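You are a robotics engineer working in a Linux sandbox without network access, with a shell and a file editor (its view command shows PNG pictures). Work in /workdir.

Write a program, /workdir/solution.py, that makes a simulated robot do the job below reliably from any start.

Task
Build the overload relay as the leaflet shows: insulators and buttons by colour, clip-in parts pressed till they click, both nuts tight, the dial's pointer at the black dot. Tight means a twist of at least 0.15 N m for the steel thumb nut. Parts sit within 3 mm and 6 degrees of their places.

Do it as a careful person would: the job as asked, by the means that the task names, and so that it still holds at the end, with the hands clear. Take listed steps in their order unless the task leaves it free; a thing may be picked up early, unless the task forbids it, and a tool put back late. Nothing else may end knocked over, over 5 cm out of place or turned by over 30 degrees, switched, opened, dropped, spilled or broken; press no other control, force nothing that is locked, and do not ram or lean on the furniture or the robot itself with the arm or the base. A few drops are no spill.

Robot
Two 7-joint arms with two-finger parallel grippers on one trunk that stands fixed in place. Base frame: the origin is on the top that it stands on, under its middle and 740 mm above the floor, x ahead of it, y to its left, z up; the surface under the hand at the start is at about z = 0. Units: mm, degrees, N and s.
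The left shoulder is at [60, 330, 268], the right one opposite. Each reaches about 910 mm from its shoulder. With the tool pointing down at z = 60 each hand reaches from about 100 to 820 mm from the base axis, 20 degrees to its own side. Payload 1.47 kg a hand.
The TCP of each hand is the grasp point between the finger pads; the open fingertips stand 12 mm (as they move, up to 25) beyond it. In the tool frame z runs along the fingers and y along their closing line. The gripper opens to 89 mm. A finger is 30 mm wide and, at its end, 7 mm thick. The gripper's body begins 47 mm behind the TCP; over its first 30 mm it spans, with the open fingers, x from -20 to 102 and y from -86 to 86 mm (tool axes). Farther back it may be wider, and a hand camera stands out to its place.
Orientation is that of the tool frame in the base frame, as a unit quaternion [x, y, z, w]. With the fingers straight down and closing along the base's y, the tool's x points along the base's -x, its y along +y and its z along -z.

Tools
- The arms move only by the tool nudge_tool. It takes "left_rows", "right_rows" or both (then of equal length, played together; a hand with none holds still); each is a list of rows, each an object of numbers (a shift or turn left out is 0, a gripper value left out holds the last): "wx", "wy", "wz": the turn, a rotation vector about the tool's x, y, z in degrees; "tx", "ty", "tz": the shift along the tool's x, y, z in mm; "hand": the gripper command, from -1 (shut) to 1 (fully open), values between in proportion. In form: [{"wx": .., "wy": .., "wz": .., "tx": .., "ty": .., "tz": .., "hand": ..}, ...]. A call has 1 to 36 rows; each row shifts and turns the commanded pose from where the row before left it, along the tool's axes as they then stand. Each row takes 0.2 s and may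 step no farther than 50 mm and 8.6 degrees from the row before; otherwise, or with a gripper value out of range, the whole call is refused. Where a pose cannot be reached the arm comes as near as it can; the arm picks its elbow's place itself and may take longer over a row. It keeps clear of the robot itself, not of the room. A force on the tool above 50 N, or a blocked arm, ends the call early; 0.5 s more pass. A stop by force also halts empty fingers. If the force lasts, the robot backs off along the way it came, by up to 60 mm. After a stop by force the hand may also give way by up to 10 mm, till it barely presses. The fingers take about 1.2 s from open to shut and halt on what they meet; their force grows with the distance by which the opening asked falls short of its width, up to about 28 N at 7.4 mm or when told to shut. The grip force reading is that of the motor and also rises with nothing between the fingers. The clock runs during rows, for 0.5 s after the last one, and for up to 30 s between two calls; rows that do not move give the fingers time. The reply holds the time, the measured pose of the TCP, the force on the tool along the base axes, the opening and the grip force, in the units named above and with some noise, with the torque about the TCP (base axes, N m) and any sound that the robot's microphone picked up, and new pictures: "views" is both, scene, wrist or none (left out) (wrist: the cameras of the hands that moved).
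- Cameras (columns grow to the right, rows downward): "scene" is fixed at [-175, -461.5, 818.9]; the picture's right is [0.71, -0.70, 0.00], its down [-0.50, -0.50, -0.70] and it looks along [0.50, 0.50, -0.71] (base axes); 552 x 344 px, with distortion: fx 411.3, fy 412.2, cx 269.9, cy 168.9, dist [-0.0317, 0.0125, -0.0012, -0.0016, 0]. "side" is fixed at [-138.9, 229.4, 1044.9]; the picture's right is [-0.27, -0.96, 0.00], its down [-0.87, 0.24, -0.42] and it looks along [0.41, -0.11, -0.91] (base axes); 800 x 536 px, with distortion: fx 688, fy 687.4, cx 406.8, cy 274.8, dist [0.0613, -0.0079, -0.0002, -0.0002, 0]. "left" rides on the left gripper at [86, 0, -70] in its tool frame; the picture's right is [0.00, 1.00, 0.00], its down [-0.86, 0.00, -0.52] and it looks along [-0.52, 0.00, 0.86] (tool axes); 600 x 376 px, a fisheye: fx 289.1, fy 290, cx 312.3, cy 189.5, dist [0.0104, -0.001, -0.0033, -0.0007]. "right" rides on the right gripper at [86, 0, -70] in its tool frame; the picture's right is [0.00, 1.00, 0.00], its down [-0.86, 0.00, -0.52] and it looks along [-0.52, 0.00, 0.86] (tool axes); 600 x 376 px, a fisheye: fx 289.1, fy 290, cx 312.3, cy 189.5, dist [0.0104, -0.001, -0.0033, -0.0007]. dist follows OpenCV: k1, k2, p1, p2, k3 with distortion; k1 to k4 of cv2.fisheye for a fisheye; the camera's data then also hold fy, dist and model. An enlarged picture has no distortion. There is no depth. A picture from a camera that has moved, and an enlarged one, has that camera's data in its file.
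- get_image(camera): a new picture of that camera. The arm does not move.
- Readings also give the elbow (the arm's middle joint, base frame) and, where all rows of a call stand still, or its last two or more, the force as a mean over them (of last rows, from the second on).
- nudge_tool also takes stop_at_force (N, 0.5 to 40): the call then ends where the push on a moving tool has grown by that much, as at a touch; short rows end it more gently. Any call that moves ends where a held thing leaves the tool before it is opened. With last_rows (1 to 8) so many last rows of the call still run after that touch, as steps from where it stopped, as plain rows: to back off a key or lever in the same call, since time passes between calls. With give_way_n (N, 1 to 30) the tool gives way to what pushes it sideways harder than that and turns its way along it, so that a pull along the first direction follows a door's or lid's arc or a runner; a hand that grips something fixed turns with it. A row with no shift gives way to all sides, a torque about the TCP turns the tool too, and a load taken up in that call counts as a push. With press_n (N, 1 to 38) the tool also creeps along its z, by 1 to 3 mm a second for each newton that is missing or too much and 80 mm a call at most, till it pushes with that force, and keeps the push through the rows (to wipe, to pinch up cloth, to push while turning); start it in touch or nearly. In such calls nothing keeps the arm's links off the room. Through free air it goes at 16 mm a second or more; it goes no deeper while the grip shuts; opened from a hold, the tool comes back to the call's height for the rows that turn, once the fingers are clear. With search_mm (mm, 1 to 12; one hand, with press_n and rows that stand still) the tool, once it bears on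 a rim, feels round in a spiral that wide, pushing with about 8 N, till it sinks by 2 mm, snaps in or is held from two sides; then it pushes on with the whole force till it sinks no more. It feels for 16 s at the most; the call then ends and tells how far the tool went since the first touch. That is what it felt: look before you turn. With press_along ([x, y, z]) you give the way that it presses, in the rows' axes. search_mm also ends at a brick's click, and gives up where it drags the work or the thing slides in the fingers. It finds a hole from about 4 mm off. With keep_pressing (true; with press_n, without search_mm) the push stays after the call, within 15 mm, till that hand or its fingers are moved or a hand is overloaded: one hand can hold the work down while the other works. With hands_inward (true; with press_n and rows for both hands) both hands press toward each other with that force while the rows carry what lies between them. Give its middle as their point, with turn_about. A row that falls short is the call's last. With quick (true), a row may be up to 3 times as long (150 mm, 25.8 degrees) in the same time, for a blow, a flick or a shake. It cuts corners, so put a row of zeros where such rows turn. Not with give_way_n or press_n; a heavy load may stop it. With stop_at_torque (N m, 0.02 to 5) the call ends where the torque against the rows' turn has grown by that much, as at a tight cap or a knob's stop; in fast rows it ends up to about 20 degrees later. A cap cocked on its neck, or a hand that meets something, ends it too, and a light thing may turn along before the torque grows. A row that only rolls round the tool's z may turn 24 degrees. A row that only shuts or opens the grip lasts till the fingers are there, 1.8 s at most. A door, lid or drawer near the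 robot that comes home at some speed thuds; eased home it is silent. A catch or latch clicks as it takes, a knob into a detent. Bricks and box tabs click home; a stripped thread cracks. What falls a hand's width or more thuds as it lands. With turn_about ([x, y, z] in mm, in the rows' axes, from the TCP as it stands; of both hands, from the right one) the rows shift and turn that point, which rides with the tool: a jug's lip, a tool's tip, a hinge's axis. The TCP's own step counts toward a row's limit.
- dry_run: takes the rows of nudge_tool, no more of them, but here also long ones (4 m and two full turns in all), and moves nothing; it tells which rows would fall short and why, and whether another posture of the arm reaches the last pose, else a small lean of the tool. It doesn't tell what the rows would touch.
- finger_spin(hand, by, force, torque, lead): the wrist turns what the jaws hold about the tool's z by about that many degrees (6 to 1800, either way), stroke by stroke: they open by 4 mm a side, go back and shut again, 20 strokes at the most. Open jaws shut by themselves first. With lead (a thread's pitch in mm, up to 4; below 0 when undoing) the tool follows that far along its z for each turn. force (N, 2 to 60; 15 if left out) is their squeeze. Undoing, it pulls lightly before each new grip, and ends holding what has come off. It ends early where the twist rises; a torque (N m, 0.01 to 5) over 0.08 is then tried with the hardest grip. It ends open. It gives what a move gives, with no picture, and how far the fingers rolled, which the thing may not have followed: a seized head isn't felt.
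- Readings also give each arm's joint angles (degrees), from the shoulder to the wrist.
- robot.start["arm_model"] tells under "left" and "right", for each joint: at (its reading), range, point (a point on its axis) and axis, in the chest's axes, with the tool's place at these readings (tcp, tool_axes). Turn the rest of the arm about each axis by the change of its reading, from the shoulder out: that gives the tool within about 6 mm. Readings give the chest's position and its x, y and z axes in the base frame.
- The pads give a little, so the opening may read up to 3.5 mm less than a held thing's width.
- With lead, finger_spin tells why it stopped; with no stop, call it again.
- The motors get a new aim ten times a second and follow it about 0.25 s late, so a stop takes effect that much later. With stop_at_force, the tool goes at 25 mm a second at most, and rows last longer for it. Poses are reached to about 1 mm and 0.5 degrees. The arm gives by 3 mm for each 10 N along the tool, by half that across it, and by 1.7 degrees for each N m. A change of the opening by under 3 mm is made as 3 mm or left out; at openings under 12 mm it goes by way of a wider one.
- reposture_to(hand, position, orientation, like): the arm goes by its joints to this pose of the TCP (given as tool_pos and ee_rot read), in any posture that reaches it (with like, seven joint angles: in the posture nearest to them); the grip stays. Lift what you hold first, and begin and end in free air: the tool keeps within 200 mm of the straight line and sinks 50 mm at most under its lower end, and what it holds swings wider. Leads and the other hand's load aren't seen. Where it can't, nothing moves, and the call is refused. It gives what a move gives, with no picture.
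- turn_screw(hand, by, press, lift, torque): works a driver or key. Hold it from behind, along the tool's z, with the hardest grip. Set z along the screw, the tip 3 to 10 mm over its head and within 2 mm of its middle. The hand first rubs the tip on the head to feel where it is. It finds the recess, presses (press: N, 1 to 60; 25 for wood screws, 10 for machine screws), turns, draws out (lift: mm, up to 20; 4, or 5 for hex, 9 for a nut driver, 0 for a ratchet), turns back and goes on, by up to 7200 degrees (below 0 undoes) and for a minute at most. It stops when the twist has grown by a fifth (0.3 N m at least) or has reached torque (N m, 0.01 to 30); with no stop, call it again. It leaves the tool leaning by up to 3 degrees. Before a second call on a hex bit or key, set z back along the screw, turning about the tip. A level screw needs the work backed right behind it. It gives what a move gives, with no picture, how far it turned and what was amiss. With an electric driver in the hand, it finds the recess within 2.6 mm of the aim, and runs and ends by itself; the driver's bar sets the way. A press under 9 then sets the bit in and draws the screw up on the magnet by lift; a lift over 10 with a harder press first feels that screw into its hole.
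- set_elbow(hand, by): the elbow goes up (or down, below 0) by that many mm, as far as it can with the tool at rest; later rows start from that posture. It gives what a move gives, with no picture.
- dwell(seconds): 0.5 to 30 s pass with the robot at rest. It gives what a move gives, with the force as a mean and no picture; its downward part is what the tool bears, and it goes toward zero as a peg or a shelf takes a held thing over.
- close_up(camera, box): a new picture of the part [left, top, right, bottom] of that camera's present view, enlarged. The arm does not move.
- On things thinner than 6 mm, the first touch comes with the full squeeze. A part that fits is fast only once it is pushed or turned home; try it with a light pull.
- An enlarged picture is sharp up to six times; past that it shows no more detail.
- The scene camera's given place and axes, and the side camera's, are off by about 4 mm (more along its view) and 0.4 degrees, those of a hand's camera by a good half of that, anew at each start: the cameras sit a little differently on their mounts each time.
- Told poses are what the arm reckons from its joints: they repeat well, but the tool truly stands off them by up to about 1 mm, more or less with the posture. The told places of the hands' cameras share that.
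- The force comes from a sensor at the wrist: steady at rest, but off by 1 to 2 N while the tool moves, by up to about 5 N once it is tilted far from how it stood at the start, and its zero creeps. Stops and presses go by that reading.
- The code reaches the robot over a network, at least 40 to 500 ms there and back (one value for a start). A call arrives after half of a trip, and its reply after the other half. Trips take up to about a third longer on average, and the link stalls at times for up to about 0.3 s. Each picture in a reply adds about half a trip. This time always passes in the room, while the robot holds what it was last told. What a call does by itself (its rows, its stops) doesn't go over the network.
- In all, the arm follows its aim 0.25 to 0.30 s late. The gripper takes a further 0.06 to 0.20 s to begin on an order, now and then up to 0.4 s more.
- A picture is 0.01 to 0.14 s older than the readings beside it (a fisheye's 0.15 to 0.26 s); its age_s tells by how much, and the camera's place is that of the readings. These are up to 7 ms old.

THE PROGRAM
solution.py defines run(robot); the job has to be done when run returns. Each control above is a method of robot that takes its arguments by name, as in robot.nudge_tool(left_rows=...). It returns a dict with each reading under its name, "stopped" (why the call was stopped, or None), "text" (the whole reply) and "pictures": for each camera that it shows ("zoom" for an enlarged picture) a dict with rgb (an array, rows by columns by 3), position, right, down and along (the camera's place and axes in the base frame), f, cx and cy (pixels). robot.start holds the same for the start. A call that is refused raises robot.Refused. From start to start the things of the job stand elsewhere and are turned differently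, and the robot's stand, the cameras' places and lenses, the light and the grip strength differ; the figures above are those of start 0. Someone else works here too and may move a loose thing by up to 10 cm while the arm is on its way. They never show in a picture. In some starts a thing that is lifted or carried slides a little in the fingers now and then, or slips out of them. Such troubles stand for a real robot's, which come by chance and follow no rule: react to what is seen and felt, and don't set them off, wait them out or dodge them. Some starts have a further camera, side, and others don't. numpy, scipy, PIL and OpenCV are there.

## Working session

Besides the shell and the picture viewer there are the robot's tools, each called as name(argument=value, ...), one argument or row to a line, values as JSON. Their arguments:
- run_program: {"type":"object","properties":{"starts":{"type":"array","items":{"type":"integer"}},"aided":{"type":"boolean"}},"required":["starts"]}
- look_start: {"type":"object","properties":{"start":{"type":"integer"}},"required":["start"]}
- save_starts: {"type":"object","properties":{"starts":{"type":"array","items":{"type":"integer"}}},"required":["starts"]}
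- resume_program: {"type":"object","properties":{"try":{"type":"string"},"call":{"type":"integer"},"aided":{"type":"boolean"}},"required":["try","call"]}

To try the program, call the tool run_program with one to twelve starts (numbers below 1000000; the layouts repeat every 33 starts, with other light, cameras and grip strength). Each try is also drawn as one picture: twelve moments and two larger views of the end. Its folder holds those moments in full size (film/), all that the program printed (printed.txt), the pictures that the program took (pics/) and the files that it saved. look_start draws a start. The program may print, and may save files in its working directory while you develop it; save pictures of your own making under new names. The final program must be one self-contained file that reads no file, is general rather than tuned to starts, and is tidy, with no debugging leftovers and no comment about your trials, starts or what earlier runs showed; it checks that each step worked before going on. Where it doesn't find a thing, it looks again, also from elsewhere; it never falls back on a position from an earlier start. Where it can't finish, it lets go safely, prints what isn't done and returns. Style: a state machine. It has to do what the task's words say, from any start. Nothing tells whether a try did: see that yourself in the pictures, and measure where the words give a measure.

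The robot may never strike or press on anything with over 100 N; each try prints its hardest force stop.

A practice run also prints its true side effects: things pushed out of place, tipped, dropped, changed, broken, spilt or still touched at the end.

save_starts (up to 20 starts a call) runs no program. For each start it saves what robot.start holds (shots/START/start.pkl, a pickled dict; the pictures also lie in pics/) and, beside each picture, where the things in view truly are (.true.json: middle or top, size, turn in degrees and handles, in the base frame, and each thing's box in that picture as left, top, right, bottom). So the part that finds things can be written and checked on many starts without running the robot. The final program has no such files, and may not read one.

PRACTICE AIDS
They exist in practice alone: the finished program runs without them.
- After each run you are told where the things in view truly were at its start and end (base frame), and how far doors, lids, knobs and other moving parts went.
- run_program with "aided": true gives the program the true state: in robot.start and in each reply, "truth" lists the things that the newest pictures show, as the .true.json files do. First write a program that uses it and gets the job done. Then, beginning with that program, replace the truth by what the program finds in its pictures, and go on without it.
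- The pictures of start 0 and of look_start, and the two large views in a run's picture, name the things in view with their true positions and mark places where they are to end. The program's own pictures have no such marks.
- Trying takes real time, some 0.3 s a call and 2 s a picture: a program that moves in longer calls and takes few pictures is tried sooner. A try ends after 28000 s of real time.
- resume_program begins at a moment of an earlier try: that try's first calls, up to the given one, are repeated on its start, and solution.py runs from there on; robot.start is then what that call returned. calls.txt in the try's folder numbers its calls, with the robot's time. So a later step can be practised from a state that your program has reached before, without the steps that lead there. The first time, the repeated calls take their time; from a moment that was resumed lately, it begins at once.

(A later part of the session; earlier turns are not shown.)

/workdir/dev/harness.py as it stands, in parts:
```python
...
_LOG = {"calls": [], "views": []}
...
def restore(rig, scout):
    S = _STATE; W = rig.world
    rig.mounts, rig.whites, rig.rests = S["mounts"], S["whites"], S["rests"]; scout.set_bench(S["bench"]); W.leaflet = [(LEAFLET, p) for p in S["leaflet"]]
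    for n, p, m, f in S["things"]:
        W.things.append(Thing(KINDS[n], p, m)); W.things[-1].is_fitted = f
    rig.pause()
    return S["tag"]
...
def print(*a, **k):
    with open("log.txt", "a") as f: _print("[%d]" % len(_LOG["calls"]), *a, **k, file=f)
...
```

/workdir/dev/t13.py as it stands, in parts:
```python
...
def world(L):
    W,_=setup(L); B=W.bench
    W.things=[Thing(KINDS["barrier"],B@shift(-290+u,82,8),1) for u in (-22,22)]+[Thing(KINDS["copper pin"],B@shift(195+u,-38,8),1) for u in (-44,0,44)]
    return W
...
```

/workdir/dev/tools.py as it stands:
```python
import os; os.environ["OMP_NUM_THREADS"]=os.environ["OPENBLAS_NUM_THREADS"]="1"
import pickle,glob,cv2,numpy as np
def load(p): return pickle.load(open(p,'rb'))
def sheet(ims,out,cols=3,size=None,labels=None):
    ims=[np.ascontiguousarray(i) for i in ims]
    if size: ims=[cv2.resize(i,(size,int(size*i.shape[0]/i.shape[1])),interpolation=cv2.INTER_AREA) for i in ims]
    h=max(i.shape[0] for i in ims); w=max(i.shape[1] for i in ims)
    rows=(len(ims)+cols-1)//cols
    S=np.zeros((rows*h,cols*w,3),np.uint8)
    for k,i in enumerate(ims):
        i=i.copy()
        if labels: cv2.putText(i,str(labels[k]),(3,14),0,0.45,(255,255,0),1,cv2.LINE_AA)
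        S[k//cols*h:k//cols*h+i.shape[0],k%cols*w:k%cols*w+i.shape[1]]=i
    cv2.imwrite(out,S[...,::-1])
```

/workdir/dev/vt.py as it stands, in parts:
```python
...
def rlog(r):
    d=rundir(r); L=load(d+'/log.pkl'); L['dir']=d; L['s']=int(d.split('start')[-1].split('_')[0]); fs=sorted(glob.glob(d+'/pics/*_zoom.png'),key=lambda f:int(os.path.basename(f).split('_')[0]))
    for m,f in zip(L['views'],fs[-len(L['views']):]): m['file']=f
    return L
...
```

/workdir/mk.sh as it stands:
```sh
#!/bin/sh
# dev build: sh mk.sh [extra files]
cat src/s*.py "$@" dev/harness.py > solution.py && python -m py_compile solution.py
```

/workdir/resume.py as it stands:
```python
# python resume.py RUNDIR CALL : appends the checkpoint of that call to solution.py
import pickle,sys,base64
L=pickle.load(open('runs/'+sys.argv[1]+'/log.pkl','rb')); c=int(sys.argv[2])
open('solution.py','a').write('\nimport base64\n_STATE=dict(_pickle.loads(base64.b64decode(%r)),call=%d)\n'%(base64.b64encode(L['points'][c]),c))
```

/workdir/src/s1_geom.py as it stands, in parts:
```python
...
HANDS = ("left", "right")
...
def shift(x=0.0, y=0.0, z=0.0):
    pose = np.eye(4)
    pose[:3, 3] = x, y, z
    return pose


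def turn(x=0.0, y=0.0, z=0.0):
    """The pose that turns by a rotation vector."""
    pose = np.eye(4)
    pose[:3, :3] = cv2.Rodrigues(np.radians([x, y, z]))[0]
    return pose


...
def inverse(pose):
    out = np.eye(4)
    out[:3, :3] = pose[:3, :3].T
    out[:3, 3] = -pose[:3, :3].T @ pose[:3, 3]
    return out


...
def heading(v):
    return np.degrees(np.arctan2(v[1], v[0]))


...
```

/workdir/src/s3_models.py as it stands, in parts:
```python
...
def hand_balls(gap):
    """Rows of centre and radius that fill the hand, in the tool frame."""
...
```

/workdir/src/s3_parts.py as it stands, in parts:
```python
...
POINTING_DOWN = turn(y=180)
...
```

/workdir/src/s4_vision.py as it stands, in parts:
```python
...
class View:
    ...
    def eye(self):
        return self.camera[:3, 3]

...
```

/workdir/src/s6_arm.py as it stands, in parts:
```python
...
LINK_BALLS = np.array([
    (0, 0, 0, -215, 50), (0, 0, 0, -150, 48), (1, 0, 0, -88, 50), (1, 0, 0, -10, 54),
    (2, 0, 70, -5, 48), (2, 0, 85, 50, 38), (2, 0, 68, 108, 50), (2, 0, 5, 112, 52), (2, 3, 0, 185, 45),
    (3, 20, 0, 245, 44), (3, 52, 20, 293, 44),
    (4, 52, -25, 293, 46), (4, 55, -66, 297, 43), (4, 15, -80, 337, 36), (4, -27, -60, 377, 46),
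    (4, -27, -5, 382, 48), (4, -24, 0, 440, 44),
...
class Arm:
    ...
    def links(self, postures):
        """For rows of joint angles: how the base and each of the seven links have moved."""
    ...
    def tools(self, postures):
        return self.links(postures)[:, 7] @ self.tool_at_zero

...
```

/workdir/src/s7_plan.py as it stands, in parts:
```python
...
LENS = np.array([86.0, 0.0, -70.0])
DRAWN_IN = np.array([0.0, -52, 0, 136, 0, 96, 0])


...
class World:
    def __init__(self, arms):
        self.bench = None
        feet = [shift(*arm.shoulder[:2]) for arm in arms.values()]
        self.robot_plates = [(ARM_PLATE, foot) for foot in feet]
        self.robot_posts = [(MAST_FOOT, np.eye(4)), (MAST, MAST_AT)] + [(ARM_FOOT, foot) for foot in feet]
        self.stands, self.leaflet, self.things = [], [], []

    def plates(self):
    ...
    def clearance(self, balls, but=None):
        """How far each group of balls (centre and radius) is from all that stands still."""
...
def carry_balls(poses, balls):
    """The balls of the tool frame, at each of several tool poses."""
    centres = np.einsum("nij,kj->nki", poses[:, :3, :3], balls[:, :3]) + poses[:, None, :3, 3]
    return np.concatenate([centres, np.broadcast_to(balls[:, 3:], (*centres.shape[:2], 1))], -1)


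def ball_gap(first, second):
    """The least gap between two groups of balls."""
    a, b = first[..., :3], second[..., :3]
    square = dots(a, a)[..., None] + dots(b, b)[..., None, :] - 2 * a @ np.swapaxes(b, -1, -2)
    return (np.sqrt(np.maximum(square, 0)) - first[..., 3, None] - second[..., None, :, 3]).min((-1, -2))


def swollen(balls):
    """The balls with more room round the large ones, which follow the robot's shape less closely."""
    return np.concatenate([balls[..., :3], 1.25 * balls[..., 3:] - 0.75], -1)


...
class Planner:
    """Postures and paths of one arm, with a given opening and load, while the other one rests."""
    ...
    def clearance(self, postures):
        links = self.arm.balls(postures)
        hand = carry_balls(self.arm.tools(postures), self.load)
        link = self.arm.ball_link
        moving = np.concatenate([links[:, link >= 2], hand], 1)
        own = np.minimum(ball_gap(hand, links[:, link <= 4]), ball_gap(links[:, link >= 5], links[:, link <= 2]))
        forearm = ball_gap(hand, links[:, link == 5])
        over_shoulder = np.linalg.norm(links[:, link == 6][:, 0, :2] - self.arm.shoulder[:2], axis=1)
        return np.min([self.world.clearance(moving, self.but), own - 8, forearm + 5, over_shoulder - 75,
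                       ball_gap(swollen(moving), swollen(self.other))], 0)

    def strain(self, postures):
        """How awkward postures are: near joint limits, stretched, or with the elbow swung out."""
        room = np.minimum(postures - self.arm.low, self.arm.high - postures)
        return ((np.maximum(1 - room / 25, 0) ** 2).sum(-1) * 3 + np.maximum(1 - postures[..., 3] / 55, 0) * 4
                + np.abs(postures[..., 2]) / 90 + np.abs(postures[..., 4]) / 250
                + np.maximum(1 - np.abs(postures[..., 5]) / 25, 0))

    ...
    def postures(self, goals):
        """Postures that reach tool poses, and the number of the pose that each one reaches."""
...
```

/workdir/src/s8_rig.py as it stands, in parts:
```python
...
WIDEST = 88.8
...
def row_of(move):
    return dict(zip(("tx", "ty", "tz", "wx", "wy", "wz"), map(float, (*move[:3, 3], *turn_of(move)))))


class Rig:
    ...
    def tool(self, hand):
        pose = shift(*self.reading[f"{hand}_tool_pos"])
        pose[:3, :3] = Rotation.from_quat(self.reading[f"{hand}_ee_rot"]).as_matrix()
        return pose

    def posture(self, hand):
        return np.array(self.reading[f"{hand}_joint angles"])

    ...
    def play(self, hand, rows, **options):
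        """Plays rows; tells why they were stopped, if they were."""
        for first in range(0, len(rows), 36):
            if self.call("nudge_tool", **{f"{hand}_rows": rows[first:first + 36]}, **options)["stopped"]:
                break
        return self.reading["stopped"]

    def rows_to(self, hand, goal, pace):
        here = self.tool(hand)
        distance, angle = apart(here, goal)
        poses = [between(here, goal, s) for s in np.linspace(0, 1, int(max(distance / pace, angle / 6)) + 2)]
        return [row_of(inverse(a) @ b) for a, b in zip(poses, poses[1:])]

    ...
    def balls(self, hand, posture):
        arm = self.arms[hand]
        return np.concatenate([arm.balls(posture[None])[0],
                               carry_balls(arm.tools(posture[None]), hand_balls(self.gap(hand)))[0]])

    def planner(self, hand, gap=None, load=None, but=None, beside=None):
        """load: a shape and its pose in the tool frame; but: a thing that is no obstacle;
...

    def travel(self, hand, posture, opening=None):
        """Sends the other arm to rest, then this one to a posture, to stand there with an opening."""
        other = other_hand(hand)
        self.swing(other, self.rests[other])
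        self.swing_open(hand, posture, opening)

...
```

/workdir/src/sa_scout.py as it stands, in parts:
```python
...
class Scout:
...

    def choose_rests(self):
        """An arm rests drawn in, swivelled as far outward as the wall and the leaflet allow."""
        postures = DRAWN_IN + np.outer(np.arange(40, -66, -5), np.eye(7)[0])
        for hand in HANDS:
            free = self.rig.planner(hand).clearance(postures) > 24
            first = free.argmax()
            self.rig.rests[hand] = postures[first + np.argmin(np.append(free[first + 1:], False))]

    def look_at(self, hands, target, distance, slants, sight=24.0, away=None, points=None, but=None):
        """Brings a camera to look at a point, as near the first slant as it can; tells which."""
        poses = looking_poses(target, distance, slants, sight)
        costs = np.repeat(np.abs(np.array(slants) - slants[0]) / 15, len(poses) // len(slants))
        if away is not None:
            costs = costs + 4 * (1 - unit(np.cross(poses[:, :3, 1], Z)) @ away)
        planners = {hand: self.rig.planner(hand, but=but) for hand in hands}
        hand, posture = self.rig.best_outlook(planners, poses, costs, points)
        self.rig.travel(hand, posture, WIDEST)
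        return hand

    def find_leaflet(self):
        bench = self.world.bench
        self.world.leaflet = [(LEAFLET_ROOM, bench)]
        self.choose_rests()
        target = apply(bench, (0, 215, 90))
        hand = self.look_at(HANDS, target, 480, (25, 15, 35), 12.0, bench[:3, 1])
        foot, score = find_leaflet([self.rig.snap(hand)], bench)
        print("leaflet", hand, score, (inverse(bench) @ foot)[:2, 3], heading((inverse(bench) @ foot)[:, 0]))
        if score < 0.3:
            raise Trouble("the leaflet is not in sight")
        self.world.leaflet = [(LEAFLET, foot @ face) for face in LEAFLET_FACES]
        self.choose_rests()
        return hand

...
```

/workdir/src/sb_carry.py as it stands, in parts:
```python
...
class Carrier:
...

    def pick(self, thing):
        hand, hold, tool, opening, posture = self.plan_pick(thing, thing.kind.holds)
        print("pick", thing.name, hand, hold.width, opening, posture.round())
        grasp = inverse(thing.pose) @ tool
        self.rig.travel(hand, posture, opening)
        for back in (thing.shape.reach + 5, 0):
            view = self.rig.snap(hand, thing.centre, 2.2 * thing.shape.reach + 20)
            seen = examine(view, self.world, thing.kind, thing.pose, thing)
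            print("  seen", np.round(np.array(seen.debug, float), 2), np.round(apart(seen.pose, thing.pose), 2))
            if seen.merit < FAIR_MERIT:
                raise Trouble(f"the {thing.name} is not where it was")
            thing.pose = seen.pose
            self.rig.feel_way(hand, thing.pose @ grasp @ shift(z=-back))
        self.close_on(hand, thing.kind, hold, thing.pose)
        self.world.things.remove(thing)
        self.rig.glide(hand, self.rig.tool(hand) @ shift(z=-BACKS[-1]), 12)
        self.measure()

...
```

```bash
cd /workdir/dev && cat > e7.py <<'EOF'


def run(robot):
    rig = Rig(robot); scout = Scout(rig); W = rig.world
    restore(rig, scout)
    h = "left"
    def probe(tag, c, d, roll, tilt, z=60):
        d = np.array(d, float)
        A = turn(z=heading(-d)) @ turn(y=-tilt) @ turn(z=roll + 180) @ POINTING_DOWN
        a = shift(c[0] + d[0], c[1] + d[1], z) @ A
        P = rig.planner(h); ps, _ = P.postures(a[None]); ps = ps[P.clearance(ps) > 5] if len(ps) else ps
        if not len(ps): return print(tag, "no posture")
        try: rig.travel(h, ps[P.strain(ps).argmin()], 27)
        except Trouble as e: return print(tag, "travel", e)
        q0 = rig.posture(h)
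        rig.play(h, rig.rows_to(h, shift(*c, z) @ A, 8))
        t = rig.reading["text"]; k = t.find("(row")
        print(tag, roll, tilt, "dist %.0f" % np.linalg.norm(rig.tool(h)[:2, 3] - c), q0.round(), rig.posture(h).round(), t[k:k + 55] if k > 0 else "", rig.reading["stopped"])
        _LOG.setdefault("probes", []).append((tag, rig.posture("left"), rig.posture("right"), t[k:k + 55]))
        rig.play(h, rig.rows_to(h, a, 20))
    for q1 in (-65, 40, -130, 130):
        rig.rests["right"] = np.array([q1, -20, 0, 120, 0, 80, 0.])
        for roll, tilt in ((180, 0), (90, 0), (180, 20), (0, 30)):
            probe("other q1=%d" % q1, (60, -330), (170, 200), roll + (7 if roll == 180 else 0), tilt)
        rig.travel(h, rig.rests[h])
    rig.rests["right"] = np.array([-65, -20, 0, 120, 0, 80, 0.])
    for roll, tilt, z in ((180, 0, 60), (90, 0, 60), (0, 0, 60), (180, 20, 60), (180, 35, 60), (180, 0, 20)):
        probe("own", (60, 330), (220, -160), roll, tilt, z)
EOF
cd .. && sh mk.sh dev/e7.py && python resume.py 014_start1 134
```

```text
(no output)
```

resume_program(
  try="014_start1",
  call=134,
)

```text
start 1: the program ran to its end; ended at 450 s after 100 calls; force stops 0; side effects: none; picture: runs/017_start1/film.png
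truly, at the start (base frame, mm): red insulator middle [120.0, -226.0, 5.0], turned 72.0 degrees; yellow insulator middle [194.0, -323.0, 5.0], turned -121.0 degrees; blue insulator middle [121.0, -154.0, 5.0], turned -161.0 degrees; red phase barrier middle [379.0, 242.0, 18.0], turned -88.0 degrees; red phase barrier middle [380.0, 198.0, 18.0], turned -88.0 degrees; white trip bar middle [435.0, 89.0, -3.0], turned -56.0 degrees; grey relay cover middle [485.0, -419.0, 13.0], turned -115.0 degrees; bimetal heater middle [166.0, 66.0, 2.0], turned 113.0 degrees; copper pin middle [275.0, -225.0, 28.0], turned -88.0 degrees; bimetal heater middle [410.0, -140.0, 2.0], turned -77.0 degrees; copper pin middle [277.0, -269.0, 28.0], turned -88.0 degrees; bimetal heater middle [121.0, -109.0, 2.0], turned -56.0 degrees; copper pin middle [278.0, -313.0, 28.0], turned -88.0 degrees; grey contact block middle [501.0, 297.0, 5.0], turned 28.0 degrees; steel thumb nut middle [191.0, -475.0, 0.0], turned -131.0 degrees; steel thumb nut middle [365.0, -354.0, 0.0], turned -53.0 degrees
truly, at the end (base frame, mm): red insulator middle [120.0, -226.0, 5.0], turned 72.0 degrees; yellow insulator middle [194.0, -323.0, 5.0], turned -121.0 degrees; blue insulator middle [121.0, -154.0, 5.0], turned -161.0 degrees; red phase barrier middle [302.0, -52.0, 25.0], turned 92.0 degrees; red phase barrier middle [303.0, -92.0, 25.0], turned 92.0 degrees; white trip bar middle [435.0, 89.0, -3.0], turned -56.0 degrees; grey relay cover middle [485.0, -419.0, 13.0], turned -115.0 degrees; bimetal heater middle [166.0, 66.0, 2.0], turned 113.0 degrees; copper pin middle [275.0, -225.0, 28.0], turned -88.0 degrees; bimetal heater middle [410.0, -140.0, 2.0], turned -77.0 degrees; copper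 pin middle [277.0, -269.0, 28.0], turned -88.0 degrees; bimetal heater middle [121.0, -109.0, 2.0], turned -56.0 degrees; copper pin middle [278.0, -313.0, 28.0], turned -88.0 degrees; grey contact block middle [501.0, 297.0, 5.0], turned 28.0 degrees; steel thumb nut middle [191.0, -475.0, 0.0], turned -131.0 degrees; steel thumb nut middle [365.0, -354.0, 0.0], turned -53.0 degrees
```

```bash
cd /workdir && cut -c1-220 runs/017_start1/log.txt; cd dev; cat > t19.py <<'EOF'
from vt import *
import sys
L=rlog('../runs/'+sys.argv[1]); A={h:Arm(h,L['start']) for h in HANDS}; hb=hand_balls(27)
def allb(h,q): return np.concatenate([A[h].balls(q[None])[0],carry_balls(A[h].tools(q[None]),hb)[0]])
lk=np.r_[LINK_BALLS[:,0],np.full(len(hb),7)].astype(int)
def gaps(a,b): return np.linalg.norm(a[:,None,:3]-b[None,:,:3],axis=2)-a[:,None,3]-b[None,:,3]
for tag,ql,qr,t in L['probes']:
    a=allb('left',ql); own='other arm' not in t; G=gaps(a,a if own else allb('right',qr))
    r=sorted((round(G[lk==i][:,lk==j].min()),i,j) for i in range(8) for j in range(8) if not own or i>j+2)
    print(tag,t[20:],r[:4])
EOF
python t19.py 017_start1
```

```text
[140] other q1=-65 187 0 dist 173 [ 70.  18.   0. 124.  -0.  38. 127.] [ 76.  26.   2. 111.  -2.  42. 136.] (row 12: the arm would meet the other arm; short by 6.0 None
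[143] other q1=-65 90 0 dist 174 [ 66.  19.   3. 123.  -2.  38.  30.] [ 73.  26.   5. 111.  -3.  43.  40.] (row 12: the arm would meet the other arm; short by 7.0 None
[146] other q1=-65 187 20 dist 100 [ 65.  16.   0. 130.  37.  31.  90.] [ 79.  29.   2. 112.  29.  29. 113.] (row 21: the arm would meet the robot's body; short by  None
[149] other q1=-65 0 30 dist 118 [  59.   17.    3.  130.   54.   33. -114.] [ 70.  26.   8. 117.  50.  26. -97.] (row 19: the arm would meet the robot's body; short by  None
[158] other q1=40 187 0 dist 124 [ 69.  18.   1. 124.  -0.  38. 127.] [ 79.  31.   4. 104.  -3.  46. 140.] (row 18: the arm would meet the robot's body; short by  None
[161] other q1=40 90 0 dist 132 [ 67.  18.   3. 124.  -1.  38.  30.] [ 76.  30.   6. 105.  -4.  45.  43.] (row 17: the arm would meet the robot's body; short by  None
[162] other q1=40 no posture
[166] other q1=40 0 30 dist 122 [  60.   17.    3.  130.   55.   34. -115.] [ 71.  26.   8. 118.  51.  26. -98.] (row 19: the arm would meet the robot's body; short by  None
[177] other q1=-130 187 0 dist 125 [ 68.  18.   1. 124.  -1.  38. 127.] [ 79.  31.   4. 104.  -3.  46. 140.] (row 18: the arm would meet the robot's body; short by  None
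[180] other q1=-130 90 0 dist 132 [ 67.  18.   3. 124.  -2.  38.  30.] [ 78.  30.   4. 105.  -3.  45.  43.] (row 17: the arm would meet the robot's body; short by  None
[183] other q1=-130 187 20 dist 101 [ 65.  16.   1. 130.  38.  31.  90.] [ 78.  29.   2. 112.  29.  30. 113.] (row 21: the arm would meet the robot's body; short by  None
[186] other q1=-130 0 30 dist 121 [  60.   17.    3.  130.   55.   34. -115.] [ 70.  26.   8. 118.  51.  26. -98.] (row 19: the arm would meet the robot's body; short by  None
[198] other q1=130 187 0 dist 122 [ 69.  18.   0. 124.  -0.  38. 126.] [ 80.  32.   3. 103.  -2.  46. 140.] (row 19: the arm would meet the robot's body; short by  None
[201] other q1=130 90 0 dist 131 [ 68.  19.   2. 123.  -1.  38.  30.] [ 77.  30.   5. 104.  -3.  45.  43.] (row 17: the arm would meet the robot's body; short by  None
[204] other q1=130 187 20 dist 101 [ 64.  16.   1. 130.  37.  31.  91.] [ 80.  29.   1. 112.  30.  30. 112.] (row 21: the arm would meet the robot's body; short by  None
[207] other q1=130 0 30 dist 117 [  59.   17.    4.  130.   54.   33. -114.] [ 72.  27.   7. 117.  51.  26. -97.] (row 19: the arm would meet the robot's body; short by  None
[217] own 180 0 dist 165 [ 36. -19.  -0. 168.  -0.  30.   0.] [  82. -116.  -81.  181.  -80.  115.   48.] (row 14: joint 2, 4 at its end (1 is at the shoulder);  None
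[222] own 90 0 dist 164 [ 36. -19.   0. 168.   0.  31. -90.] [  82. -116.  -81.  181.  -80.  115.  -42.] (row 15: joint 2, 4 at its end (1 is at the shoulder);  None
[227] own 0 0 dist 202 [ 21. -19.  18. 168.  12.  31. 172.] [ 21. -41.  25. 181.  26.  41. 164.] (row 10: the arm would meet the robot's body; short by  None
[230] own 180 20 dist 108 [ 28.  -4.   8. 151.   1.  53.  -0.] [ 21. -47.  22. 181.  17.  66. -12.] (row 22: the arm would meet the robot's body; short by  None
[233] own 180 35 dist 108 [ 37.   9.  -0. 138.   0.  69.   0.] [ 36. -20.   0. 170.   0.  65.   0.] (row 21: the arm would meet the robot's body; short by  None
[234] own no posture
[234] real 129 s, cpu 4 s, calls 234, pictures 0
other q1=-65 ld meet the other arm; short by 6.0 [(8, 6, 2), (52, 7, 2), (62, 7, 1), (68, 7, 0)]
other q1=-65 ld meet the other arm; short by 7.0 [(8, 6, 2), (45, 7, 2), (59, 7, 0), (71, 7, 1)]
other q1=-65 ld meet the robot's body; short by  [(187, 5, 2), (207, 4, 1), (255, 7, 4), (260, 6, 3)]
other q1=-65 ld meet the robot's body; short by  [(180, 5, 2), (207, 4, 1), (255, 7, 4), (261, 6, 3)]
other q1=40 ld meet the robot's body; short by  [(198, 5, 2), (207, 4, 1), (253, 7, 4), (259, 6, 3)]
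other q1=40 ld meet the robot's body; short by  [(197, 5, 2), (207, 4, 1), (253, 7, 4), (259, 6, 3)]
other q1=40 ld meet the robot's body; short by  [(179, 5, 2), (207, 4, 1), (255, 7, 4), (261, 6, 3)]
other q1=-130 ld meet the robot's body; short by  [(198, 5, 2), (207, 4, 1), (253, 7, 4), (259, 6, 3)]
other q1=-130 ld meet the robot's body; short by  [(197, 5, 2), (207, 4, 1), (254, 7, 4), (259, 6, 3)]
other q1=-130 ld meet the robot's body; short by  [(188, 5, 2), (207, 4, 1), (255, 7, 4), (260, 6, 3)]
other q1=-130 ld meet the robot's body; short by  [(179, 5, 2), (207, 4, 1), (255, 7, 4), (261, 6, 3)]
other q1=130 ld meet the robot's body; short by  [(199, 5, 2), (207, 4, 1), (252, 7, 4), (259, 6, 3)]
other q1=130 ld meet the robot's body; short by  [(197, 5, 2), (207, 4, 1), (253, 7, 4), (259, 6, 3)]
other q1=130 ld meet the robot's body; short by  [(187, 5, 2), (207, 4, 1), (255, 7, 4), (260, 6, 3)]
other q1=130 ld meet the robot's body; short by  [(180, 5, 2), (207, 4, 1), (255, 7, 4), (261, 6, 3)]
own at its end (1 is at the shoulder);  [(26, 6, 1), (37, 5, 2), (55, 7, 1), (61, 7, 0)]
own at its end (1 is at the shoulder);  [(27, 6, 1), (37, 5, 2), (50, 7, 0), (63, 7, 1)]
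own ld meet the robot's body; short by  [(24, 5, 2), (25, 6, 2), (30, 5, 1), (36, 6, 1)]
own ld meet the robot's body; short by  [(24, 6, 2), (25, 5, 2), (33, 6, 1), (34, 7, 1)]
own ld meet the robot's body; short by  [(35, 7, 0), (61, 7, 1), (67, 5, 2), (88, 6, 1)]
```

```bash
cd /workdir/dev; cat >> t19.py <<'EOF'
print()
for tag,ql,qr,t in L['probes']:
    a=allb('left',ql); c=(60,330) if tag=='own' else (60,-330)
    d=np.hypot(*(a[:,:2]-c).T)-a[:,3]; d[lk<5]=999; o=np.argsort(d)[:3]
    print(tag,t[20:36],[(int(lk[k]),round(d[k]),round(a[k,2])) for k in o], hb[o[0]-len(LINK_BALLS)].round() if lk[o[0]]==7 else '')
EOF
python t19.py 017_start1 | tail -20
```

```text
other q1=-65 ld meet the othe [(7, 112, 170), (7, 112, 153), (7, 114, 170)] [ -45.   -8. -110.   16.]
other q1=-65 ld meet the othe [(7, 107, 110), (7, 119, 145), (7, 121, 180)] [  0.  52. -50.  15.]
other q1=-65 ld meet the robo [(7, 73, 163), (7, 75, 162), (7, 77, 44)] [-45.  -8. -93.  16.]
other q1=-65 ld meet the robo [(7, 60, 177), (7, 94, 48), (7, 94, 48)] [ 92.   0. -82.  19.]
other q1=40 ld meet the robo [(7, 62, 169), (7, 62, 152), (7, 64, 169)] [ -45.   -8. -110.   16.]
other q1=40 ld meet the robo [(7, 66, 110), (7, 78, 144), (7, 80, 179)] [  0.  52. -50.  15.]
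other q1=40 ld meet the robo [(7, 64, 178), (7, 98, 48), (7, 98, 48)] [ 92.   0. -82.  19.]
other q1=-130 ld meet the robo [(7, 63, 171), (7, 63, 154), (7, 65, 171)] [ -45.   -8. -110.   16.]
other q1=-130 ld meet the robo [(7, 65, 111), (7, 78, 145), (7, 80, 180)] [  0.  52. -50.  15.]
other q1=-130 ld meet the robo [(7, 73, 164), (7, 76, 163), (7, 77, 45)] [-45.  -8. -93.  16.]
other q1=-130 ld meet the robo [(7, 63, 177), (7, 96, 47), (7, 97, 47)] [ 92.   0. -82.  19.]
other q1=130 ld meet the robo [(7, 60, 169), (7, 60, 152), (7, 62, 169)] [ -45.   -8. -110.   16.]
other q1=130 ld meet the robo [(7, 65, 110), (7, 77, 145), (7, 79, 180)] [  0.  52. -50.  15.]
other q1=130 ld meet the robo [(7, 73, 162), (7, 76, 162), (7, 78, 44)] [-45.  -8. -93.  16.]
other q1=130 ld meet the robo [(7, 60, 177), (7, 93, 48), (7, 94, 48)] [ 92.   0. -82.  19.]
own at its end (1 is [(6, 72, 305), (6, 93, 307), (7, 104, 170)] 
own at its end (1 is [(6, 73, 305), (6, 94, 307), (7, 98, 111)] 
own ld meet the robo [(5, 15, 423), (5, 19, 386), (5, 54, 348)] 
own ld meet the robo [(5, 6, 424), (5, 9, 393), (5, 53, 361)] 
own ld meet the robo [(5, 67, 438), (7, 85, 48), (7, 85, 48)] 
```

```bash
cd /workdir/dev && cat > e7.py <<'EOF'


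def run(robot):
    import re
    rig = Rig(robot); scout = Scout(rig); W = rig.world
    restore(rig, scout)
    h = "left"
    def pose(c, bearing, dist, z, roll, tilt):
        return shift(*c, z) @ turn(z=bearing) @ shift(dist) @ turn(y=tilt) @ turn(z=roll) @ POINTING_DOWN @ shift(z=-25)
    def probe(c, bearing, z, roll, tilt):
        poses = [rig.tool(h), pose(c, bearing, 190, z, roll, tilt), pose(c, bearing, 0, z, roll, tilt)]
        t = robot.dry_run(left_rows=[row_of(inverse(a) @ b) for a, b in zip(poses, poses[1:])])["text"]
        m = re.search(r"\(row 2: (.*?); short by ([\d.]+)", t)
        return "%4.0f%s" % (float(m[2]), " " if "body" in m[1] else "o" if "other" in m[1] else "j") if m else "   - "
    def goto(a, gap):
        P = rig.planner(h); ps, _ = P.postures(a[None]); ps = ps[P.clearance(ps) > 5]
        rig.travel(h, ps[P.strain(ps).argmin()], gap)
    rig.rests["right"] = np.array([-130, -20, 0, 120, 0, 80, 0.])
    for c, bearings in (((60, -330), (90, 40, 0)), ((0, 0), (0, -45, -90))):
      for roll in (180, 90, 0):
        for gap in (27, 88) if roll == 90 else (27,):
            goto(pose(c, bearings[1], 240, 100, roll, 0), gap)
            for bearing in bearings:
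                print(c, "roll", roll, "gap", gap, "bearing %3d" % bearing, " | ".join("".join(probe(c, bearing, z, roll, tilt) for tilt in (0, 15, 30, 45, 60)) for z in (3, 60)))
EOF
cd .. && sh mk.sh dev/e7.py && python resume.py 014_start1 134
```

```text
(no output)
```

resume_program(
  try="014_start1",
  call=134,
)

```text
start 1: the program ran to its end; ended at 222 s after 255 calls; force stops 0; side effects: none; picture: runs/018_start1/film.png
truly, at the start (base frame, mm): red insulator middle [120.0, -226.0, 5.0], turned 72.0 degrees; yellow insulator middle [194.0, -323.0, 5.0], turned -121.0 degrees; blue insulator middle [121.0, -154.0, 5.0], turned -161.0 degrees; red phase barrier middle [379.0, 242.0, 18.0], turned -88.0 degrees; red phase barrier middle [380.0, 198.0, 18.0], turned -88.0 degrees; white trip bar middle [435.0, 89.0, -3.0], turned -56.0 degrees; grey relay cover middle [485.0, -419.0, 13.0], turned -115.0 degrees; bimetal heater middle [166.0, 66.0, 2.0], turned 113.0 degrees; copper pin middle [275.0, -225.0, 28.0], turned -88.0 degrees; bimetal heater middle [410.0, -140.0, 2.0], turned -77.0 degrees; copper pin middle [277.0, -269.0, 28.0], turned -88.0 degrees; bimetal heater middle [121.0, -109.0, 2.0], turned -56.0 degrees; copper pin middle [278.0, -313.0, 28.0], turned -88.0 degrees; grey contact block middle [501.0, 297.0, 5.0], turned 28.0 degrees; steel thumb nut middle [191.0, -475.0, 0.0], turned -131.0 degrees; steel thumb nut middle [365.0, -354.0, 0.0], turned -53.0 degrees
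truly, at the end (base frame, mm): red insulator middle [120.0, -226.0, 5.0], turned 72.0 degrees; yellow insulator middle [194.0, -323.0, 5.0], turned -121.0 degrees; blue insulator middle [121.0, -154.0, 5.0], turned -161.0 degrees; red phase barrier middle [302.0, -52.0, 25.0], turned 92.0 degrees; red phase barrier middle [303.0, -92.0, 25.0], turned 92.0 degrees; white trip bar middle [435.0, 89.0, -3.0], turned -56.0 degrees; grey relay cover middle [485.0, -419.0, 13.0], turned -115.0 degrees; bimetal heater middle [166.0, 66.0, 2.0], turned 113.0 degrees; copper pin middle [275.0, -225.0, 28.0], turned -88.0 degrees; bimetal heater middle [410.0, -140.0, 2.0], turned -77.0 degrees; copper pin middle [277.0, -269.0, 28.0], turned -88.0 degrees; bimetal heater middle [121.0, -109.0, 2.0], turned -56.0 degrees; copper pin middle [278.0, -313.0, 28.0], turned -88.0 degrees; grey contact block middle [501.0, 297.0, 5.0], turned 28.0 degrees; steel thumb nut middle [191.0, -475.0, 0.0], turned -131.0 degrees; steel thumb nut middle [365.0, -354.0, 0.0], turned -53.0 degrees
```

```bash
cd /workdir && cut -c1-220 runs/018_start1/log.txt
```

```text
[150] (60, -330) roll 180 gap 27 bearing  90  122   92    -    -    -  |  126o  91o  83  143    - 
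[160] (60, -330) roll 180 gap 27 bearing  40  125   95   80   73   61  |  140o  95o  93   92   89 
[170] (60, -330) roll 180 gap 27 bearing   0  151o  99    -    -    -  |  187o 116o   -    -    - 
[181] (60, -330) roll 90 gap 27 bearing  90  132  113   89    -    -  |  132  111   88   85    - 
[191] (60, -330) roll 90 gap 27 bearing  40  147  126  101   92   88  |  141o 114  101   96   92 
[201] (60, -330) roll 90 gap 27 bearing   0  150o 129    -    -    -  |  186o 119o   -    -    - 
[212] (60, -330) roll 90 gap 88 bearing  90  153  126  107    -    -  |  153  125  107   94    - 
[222] (60, -330) roll 90 gap 88 bearing  40  165  135  122  108   96  |  156  128  110   96   83 
[232] (60, -330) roll 90 gap 88 bearing   0  169  140    -    -    -  |  187o 132    -    -    - 
[244] (60, -330) roll 0 gap 27 bearing  90  174  143  104    -    -  |  172  143o 105o  80   77 
[254] (60, -330) roll 0 gap 27 bearing  40  178  145  108   73   61  |  174  147o 108o  92   89 
[264] (60, -330) roll 0 gap 27 bearing   0  183  150    -    -    -  |  187o 144o   -    -    - 
[275] (0, 0) roll 180 gap 27 bearing   0   73   62   56   51   42  |   58   46   45   42   45 
[285] (0, 0) roll 180 gap 27 bearing -45   74   62   56   50   43  |   62   46   45   42   45 
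[295] (0, 0) roll 180 gap 27 bearing -90    -    -    -    -    -  |    -    -    -    -    - 
[306] (0, 0) roll 90 gap 27 bearing   0   99   79   73   68   62  |   77   59   55   49   48 
[316] (0, 0) roll 90 gap 27 bearing -45   99   79   73   68   62  |   80   59   55   49   47 
[326] (0, 0) roll 90 gap 27 bearing -90  119    -    -    -    -  |  105    -    -    -    - 
[337] (0, 0) roll 90 gap 88 bearing   0  119  105   92   82   65  |   94   80   65   48   31 
[347] (0, 0) roll 90 gap 88 bearing -45  119  105   92   82   65  |   97   83   70   56   33 
[357] (0, 0) roll 90 gap 88 bearing -90    -    -    -    -    -  |    -    -    -    -    - 
[369] (0, 0) roll 0 gap 27 bearing   0  128   86   55   49   40  |  110   71   43   42   45 
[379] (0, 0) roll 0 gap 27 bearing -45  132   89   55   49   40  |  116   77   43   42   45 
[389] (0, 0) roll 0 gap 27 bearing -90  129    -    -    -    -  |  128    -    -    -    - 
[389] real 69 s, cpu 1 s, calls 389, pictures 0
```

```bash
cd /workdir
python - <<'EOF'
s=open('src/s7_plan.py').read()
s=s.replace('''        self.stands, self.leaflet, self.things = [], [], []
''','''        self.keep_out = np.array([(*foot[:2, 3], z, radius) for foot in feet for z, radius in ((65, 84), (150, 68))])
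        self.stands, self.leaflet, self.things = [], [], []
''')
s=s.replace('''        own = np.minimum(ball_gap(hand, links[:, link <= 4]), ball_gap(links[:, link >= 5], links[:, link <= 2]))
        forearm = ball_gap(hand, links[:, link == 5])
        over_shoulder = np.linalg.norm(links[:, link == 6][:, 0, :2] - self.arm.shoulder[:2], axis=1)
        return np.min([self.world.clearance(moving, self.but), own - 8, forearm + 5, over_shoulder - 75,
                       ball_gap(swollen(moving), swollen(self.other))], 0)
''','''        over_shoulder = np.linalg.norm(links[:, link == 6][:, 0, :2] - self.arm.shoulder[:2], axis=1)
        return np.min([self.world.clearance(moving, self.but), ball_gap(swollen(moving), swollen(self.other)),
                       ball_gap(hand, self.world.keep_out), ball_gap(hand, links[:, link <= 4]) - 8,
                       ball_gap(hand, links[:, link == 5]) + 5, over_shoulder - 75,
                       3 * (ball_gap(links[:, link >= 5], links[:, link <= 2]) - 28)], 0)
''')
open('src/s7_plan.py','w').write(s)
s=open('src/sa_scout.py').read()
a=s.index('    def choose_rests'); b=s.index('    def look_at')
s=s[:a]+s[b:]
s=s.replace('self.choose_rests()','self.rig.make_room(bench[:3, 3])')
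open('src/sa_scout.py','w').write(s)
s=open('src/s8_rig.py').read()
s=s.replace('''    def travel(self''','''    def make_room(self, point):
        """Chooses how the arms rest: drawn in and swivelled outward, away from the air over a point."""
        swivels = np.arange(-150, 61, 5)
        postures = np.concatenate([shape + np.outer(swivels, np.eye(7)[0]) for shape in (DRAWN_IN, HELD_UP)])
        column = np.array([(*point[:2], z, 0) for z in range(150, 451, 50)])
        for hand, arm in self.arms.items():
            free = Planner(arm, self.world, self.world.keep_out[:1] * (1, 1, 1, 0), hand_balls(WIDEST)).clearance(postures)
            room = ball_gap(arm.balls(postures)[:, arm.ball_link >= 2], column)
            costs = 20 * np.maximum(26 - free, 0) + np.abs(postures[:, 0] + 65) / 4 - np.minimum(room, 150)
            self.rests[hand] = postures[costs.argmin()]

    def travel(self''')
open('src/s8_rig.py','w').write(s)
s=open('src/s7_plan.py').read()
s=s.replace('''DRAWN_IN = np.array([0.0, -52, 0, 136, 0, 96, 0])
''','''DRAWN_IN, HELD_UP = np.array([0.0, -52, 0, 136, 0, 96, 0]), np.array([0.0, -25, 0, 110, 0, 95, 0])
''')
open('src/s7_plan.py','w').write(s)
s=open('src/sb_carry.py').read()
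s=s.replace('''    def pick(self, thing):
''','''    def pick(self, thing):
        self.rig.make_room(thing.centre)
''')
open('src/sb_carry.py','w').write(s)
EOF
sh mk.sh dev/e6.py && python resume.py 015_start1 522; tail -3 runs/015_start1/calls.txt; head -3 runs/015_start1/calls.txt; grep -c . runs/015_start1/calls.txt; grep -v "close_up\|dwell\|nudge_tool$\|reposture_to$" runs/015_start1/calls.txt | head
```

```text
534 741.6 s nudge_tool
535 742.4 s nudge_tool
536 743.8 s nudge_tool
1 1.8 s nudge_tool
2 2.9 s dwell
3 2.9 s close_up
536
```

resume_program(
  try="015_start1",
  call=522,
  aided=true,
)

```text
start 1: the program ran to its end; ended at 720 s after 1 calls; force stops 0; side effects: none; picture: runs/019_start1/film.png
truly, at the start (base frame, mm): red insulator middle [120.0, -226.0, 5.0], turned 72.0 degrees; yellow insulator middle [194.0, -323.0, 5.0], turned -121.0 degrees; blue insulator middle [121.0, -154.0, 5.0], turned -161.0 degrees; red phase barrier middle [379.0, 242.0, 18.0], turned -88.0 degrees; red phase barrier middle [380.0, 198.0, 18.0], turned -88.0 degrees; white trip bar middle [435.0, 89.0, -3.0], turned -56.0 degrees; grey relay cover middle [485.0, -419.0, 13.0], turned -115.0 degrees; bimetal heater middle [166.0, 66.0, 2.0], turned 113.0 degrees; copper pin middle [275.0, -225.0, 28.0], turned -88.0 degrees; bimetal heater middle [410.0, -140.0, 2.0], turned -77.0 degrees; copper pin middle [277.0, -269.0, 28.0], turned -88.0 degrees; bimetal heater middle [121.0, -109.0, 2.0], turned -56.0 degrees; copper pin middle [278.0, -313.0, 28.0], turned -88.0 degrees; grey contact block middle [501.0, 297.0, 5.0], turned 28.0 degrees; steel thumb nut middle [191.0, -475.0, 0.0], turned -131.0 degrees; steel thumb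 nut middle [365.0, -354.0, 0.0], turned -53.0 degrees
truly, at the end (base frame, mm): red insulator middle [120.0, -226.0, 5.0], turned 72.0 degrees; yellow insulator middle [194.0, -323.0, 5.0], turned -121.0 degrees; blue insulator middle [121.0, -154.0, 5.0], turned -161.0 degrees; red phase barrier middle [301.0, -53.0, 25.0], turned 92.0 degrees; red phase barrier middle [303.0, -93.0, 25.0], turned 92.0 degrees; white trip bar middle [301.0, -72.0, 48.0], turned -88.0 degrees; grey relay cover middle [485.0, -419.0, 13.0], turned -115.0 degrees; bimetal heater middle [302.0, -73.0, 31.0], turned 92.0 degrees; copper pin middle [264.0, -34.0, 36.0], turned 107.0 degrees; bimetal heater middle [300.0, -33.0, 31.0], turned 92.0 degrees; copper pin middle [265.0, -74.0, 36.0], turned 107.0 degrees; bimetal heater middle [303.0, -113.0, 31.0], turned -88.0 degrees; copper pin middle [266.0, -114.0, 36.0], turned 16.0 degrees; grey contact block middle [342.0, -73.0, 38.0], turned -88.0 degrees; steel thumb nut middle [191.0, -475.0, 0.0], turned -131.0 degrees; steel thumb nut middle [365.0, -354.0, 0.0], turned -53.0 degrees
ning, posture = self.plan_pick(thing, thing.kind.holds)
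                                         ~~~~~~~~~~~~~~^^^^^^^^^^^^^^^^^^^^^^^^^
  File "solution.py", line 1523, in plan_pick
    raise OutOfReach(f"no hand can take the {thing.name}")
<run_path>.OutOfReach: no hand can take the red insulator
```

```bash
cd /workdir && grep -v "fixture \|aim 1" runs/019_start1/log.txt | cut -c1-330 | head -150
```

```text
[523] CHECKPOINT 10
[523] Traceback (most recent call last):
  File "solution.py", line 1791, in run
    _run(rec)
    ~~~~^^^^^
  File "solution.py", line 1701, in run
    C.pick(thing)
    ~~~~~~^^^^^^^
  File "solution.py", line 1528, in pick
    hand, hold, tool, opening, posture = self.plan_pick(thing, thing.kind.holds)
                                         ~~~~~~~~~~~~~~^^^^^^^^^^^^^^^^^^^^^^^^^
  File "solution.py", line 1523, in plan_pick
    raise OutOfReach(f"no hand can take the {thing.name}")
<run_path>.OutOfReach: no hand can take the red insulator

[523] real 1 s, cpu 0 s, calls 523, pictures 0
```

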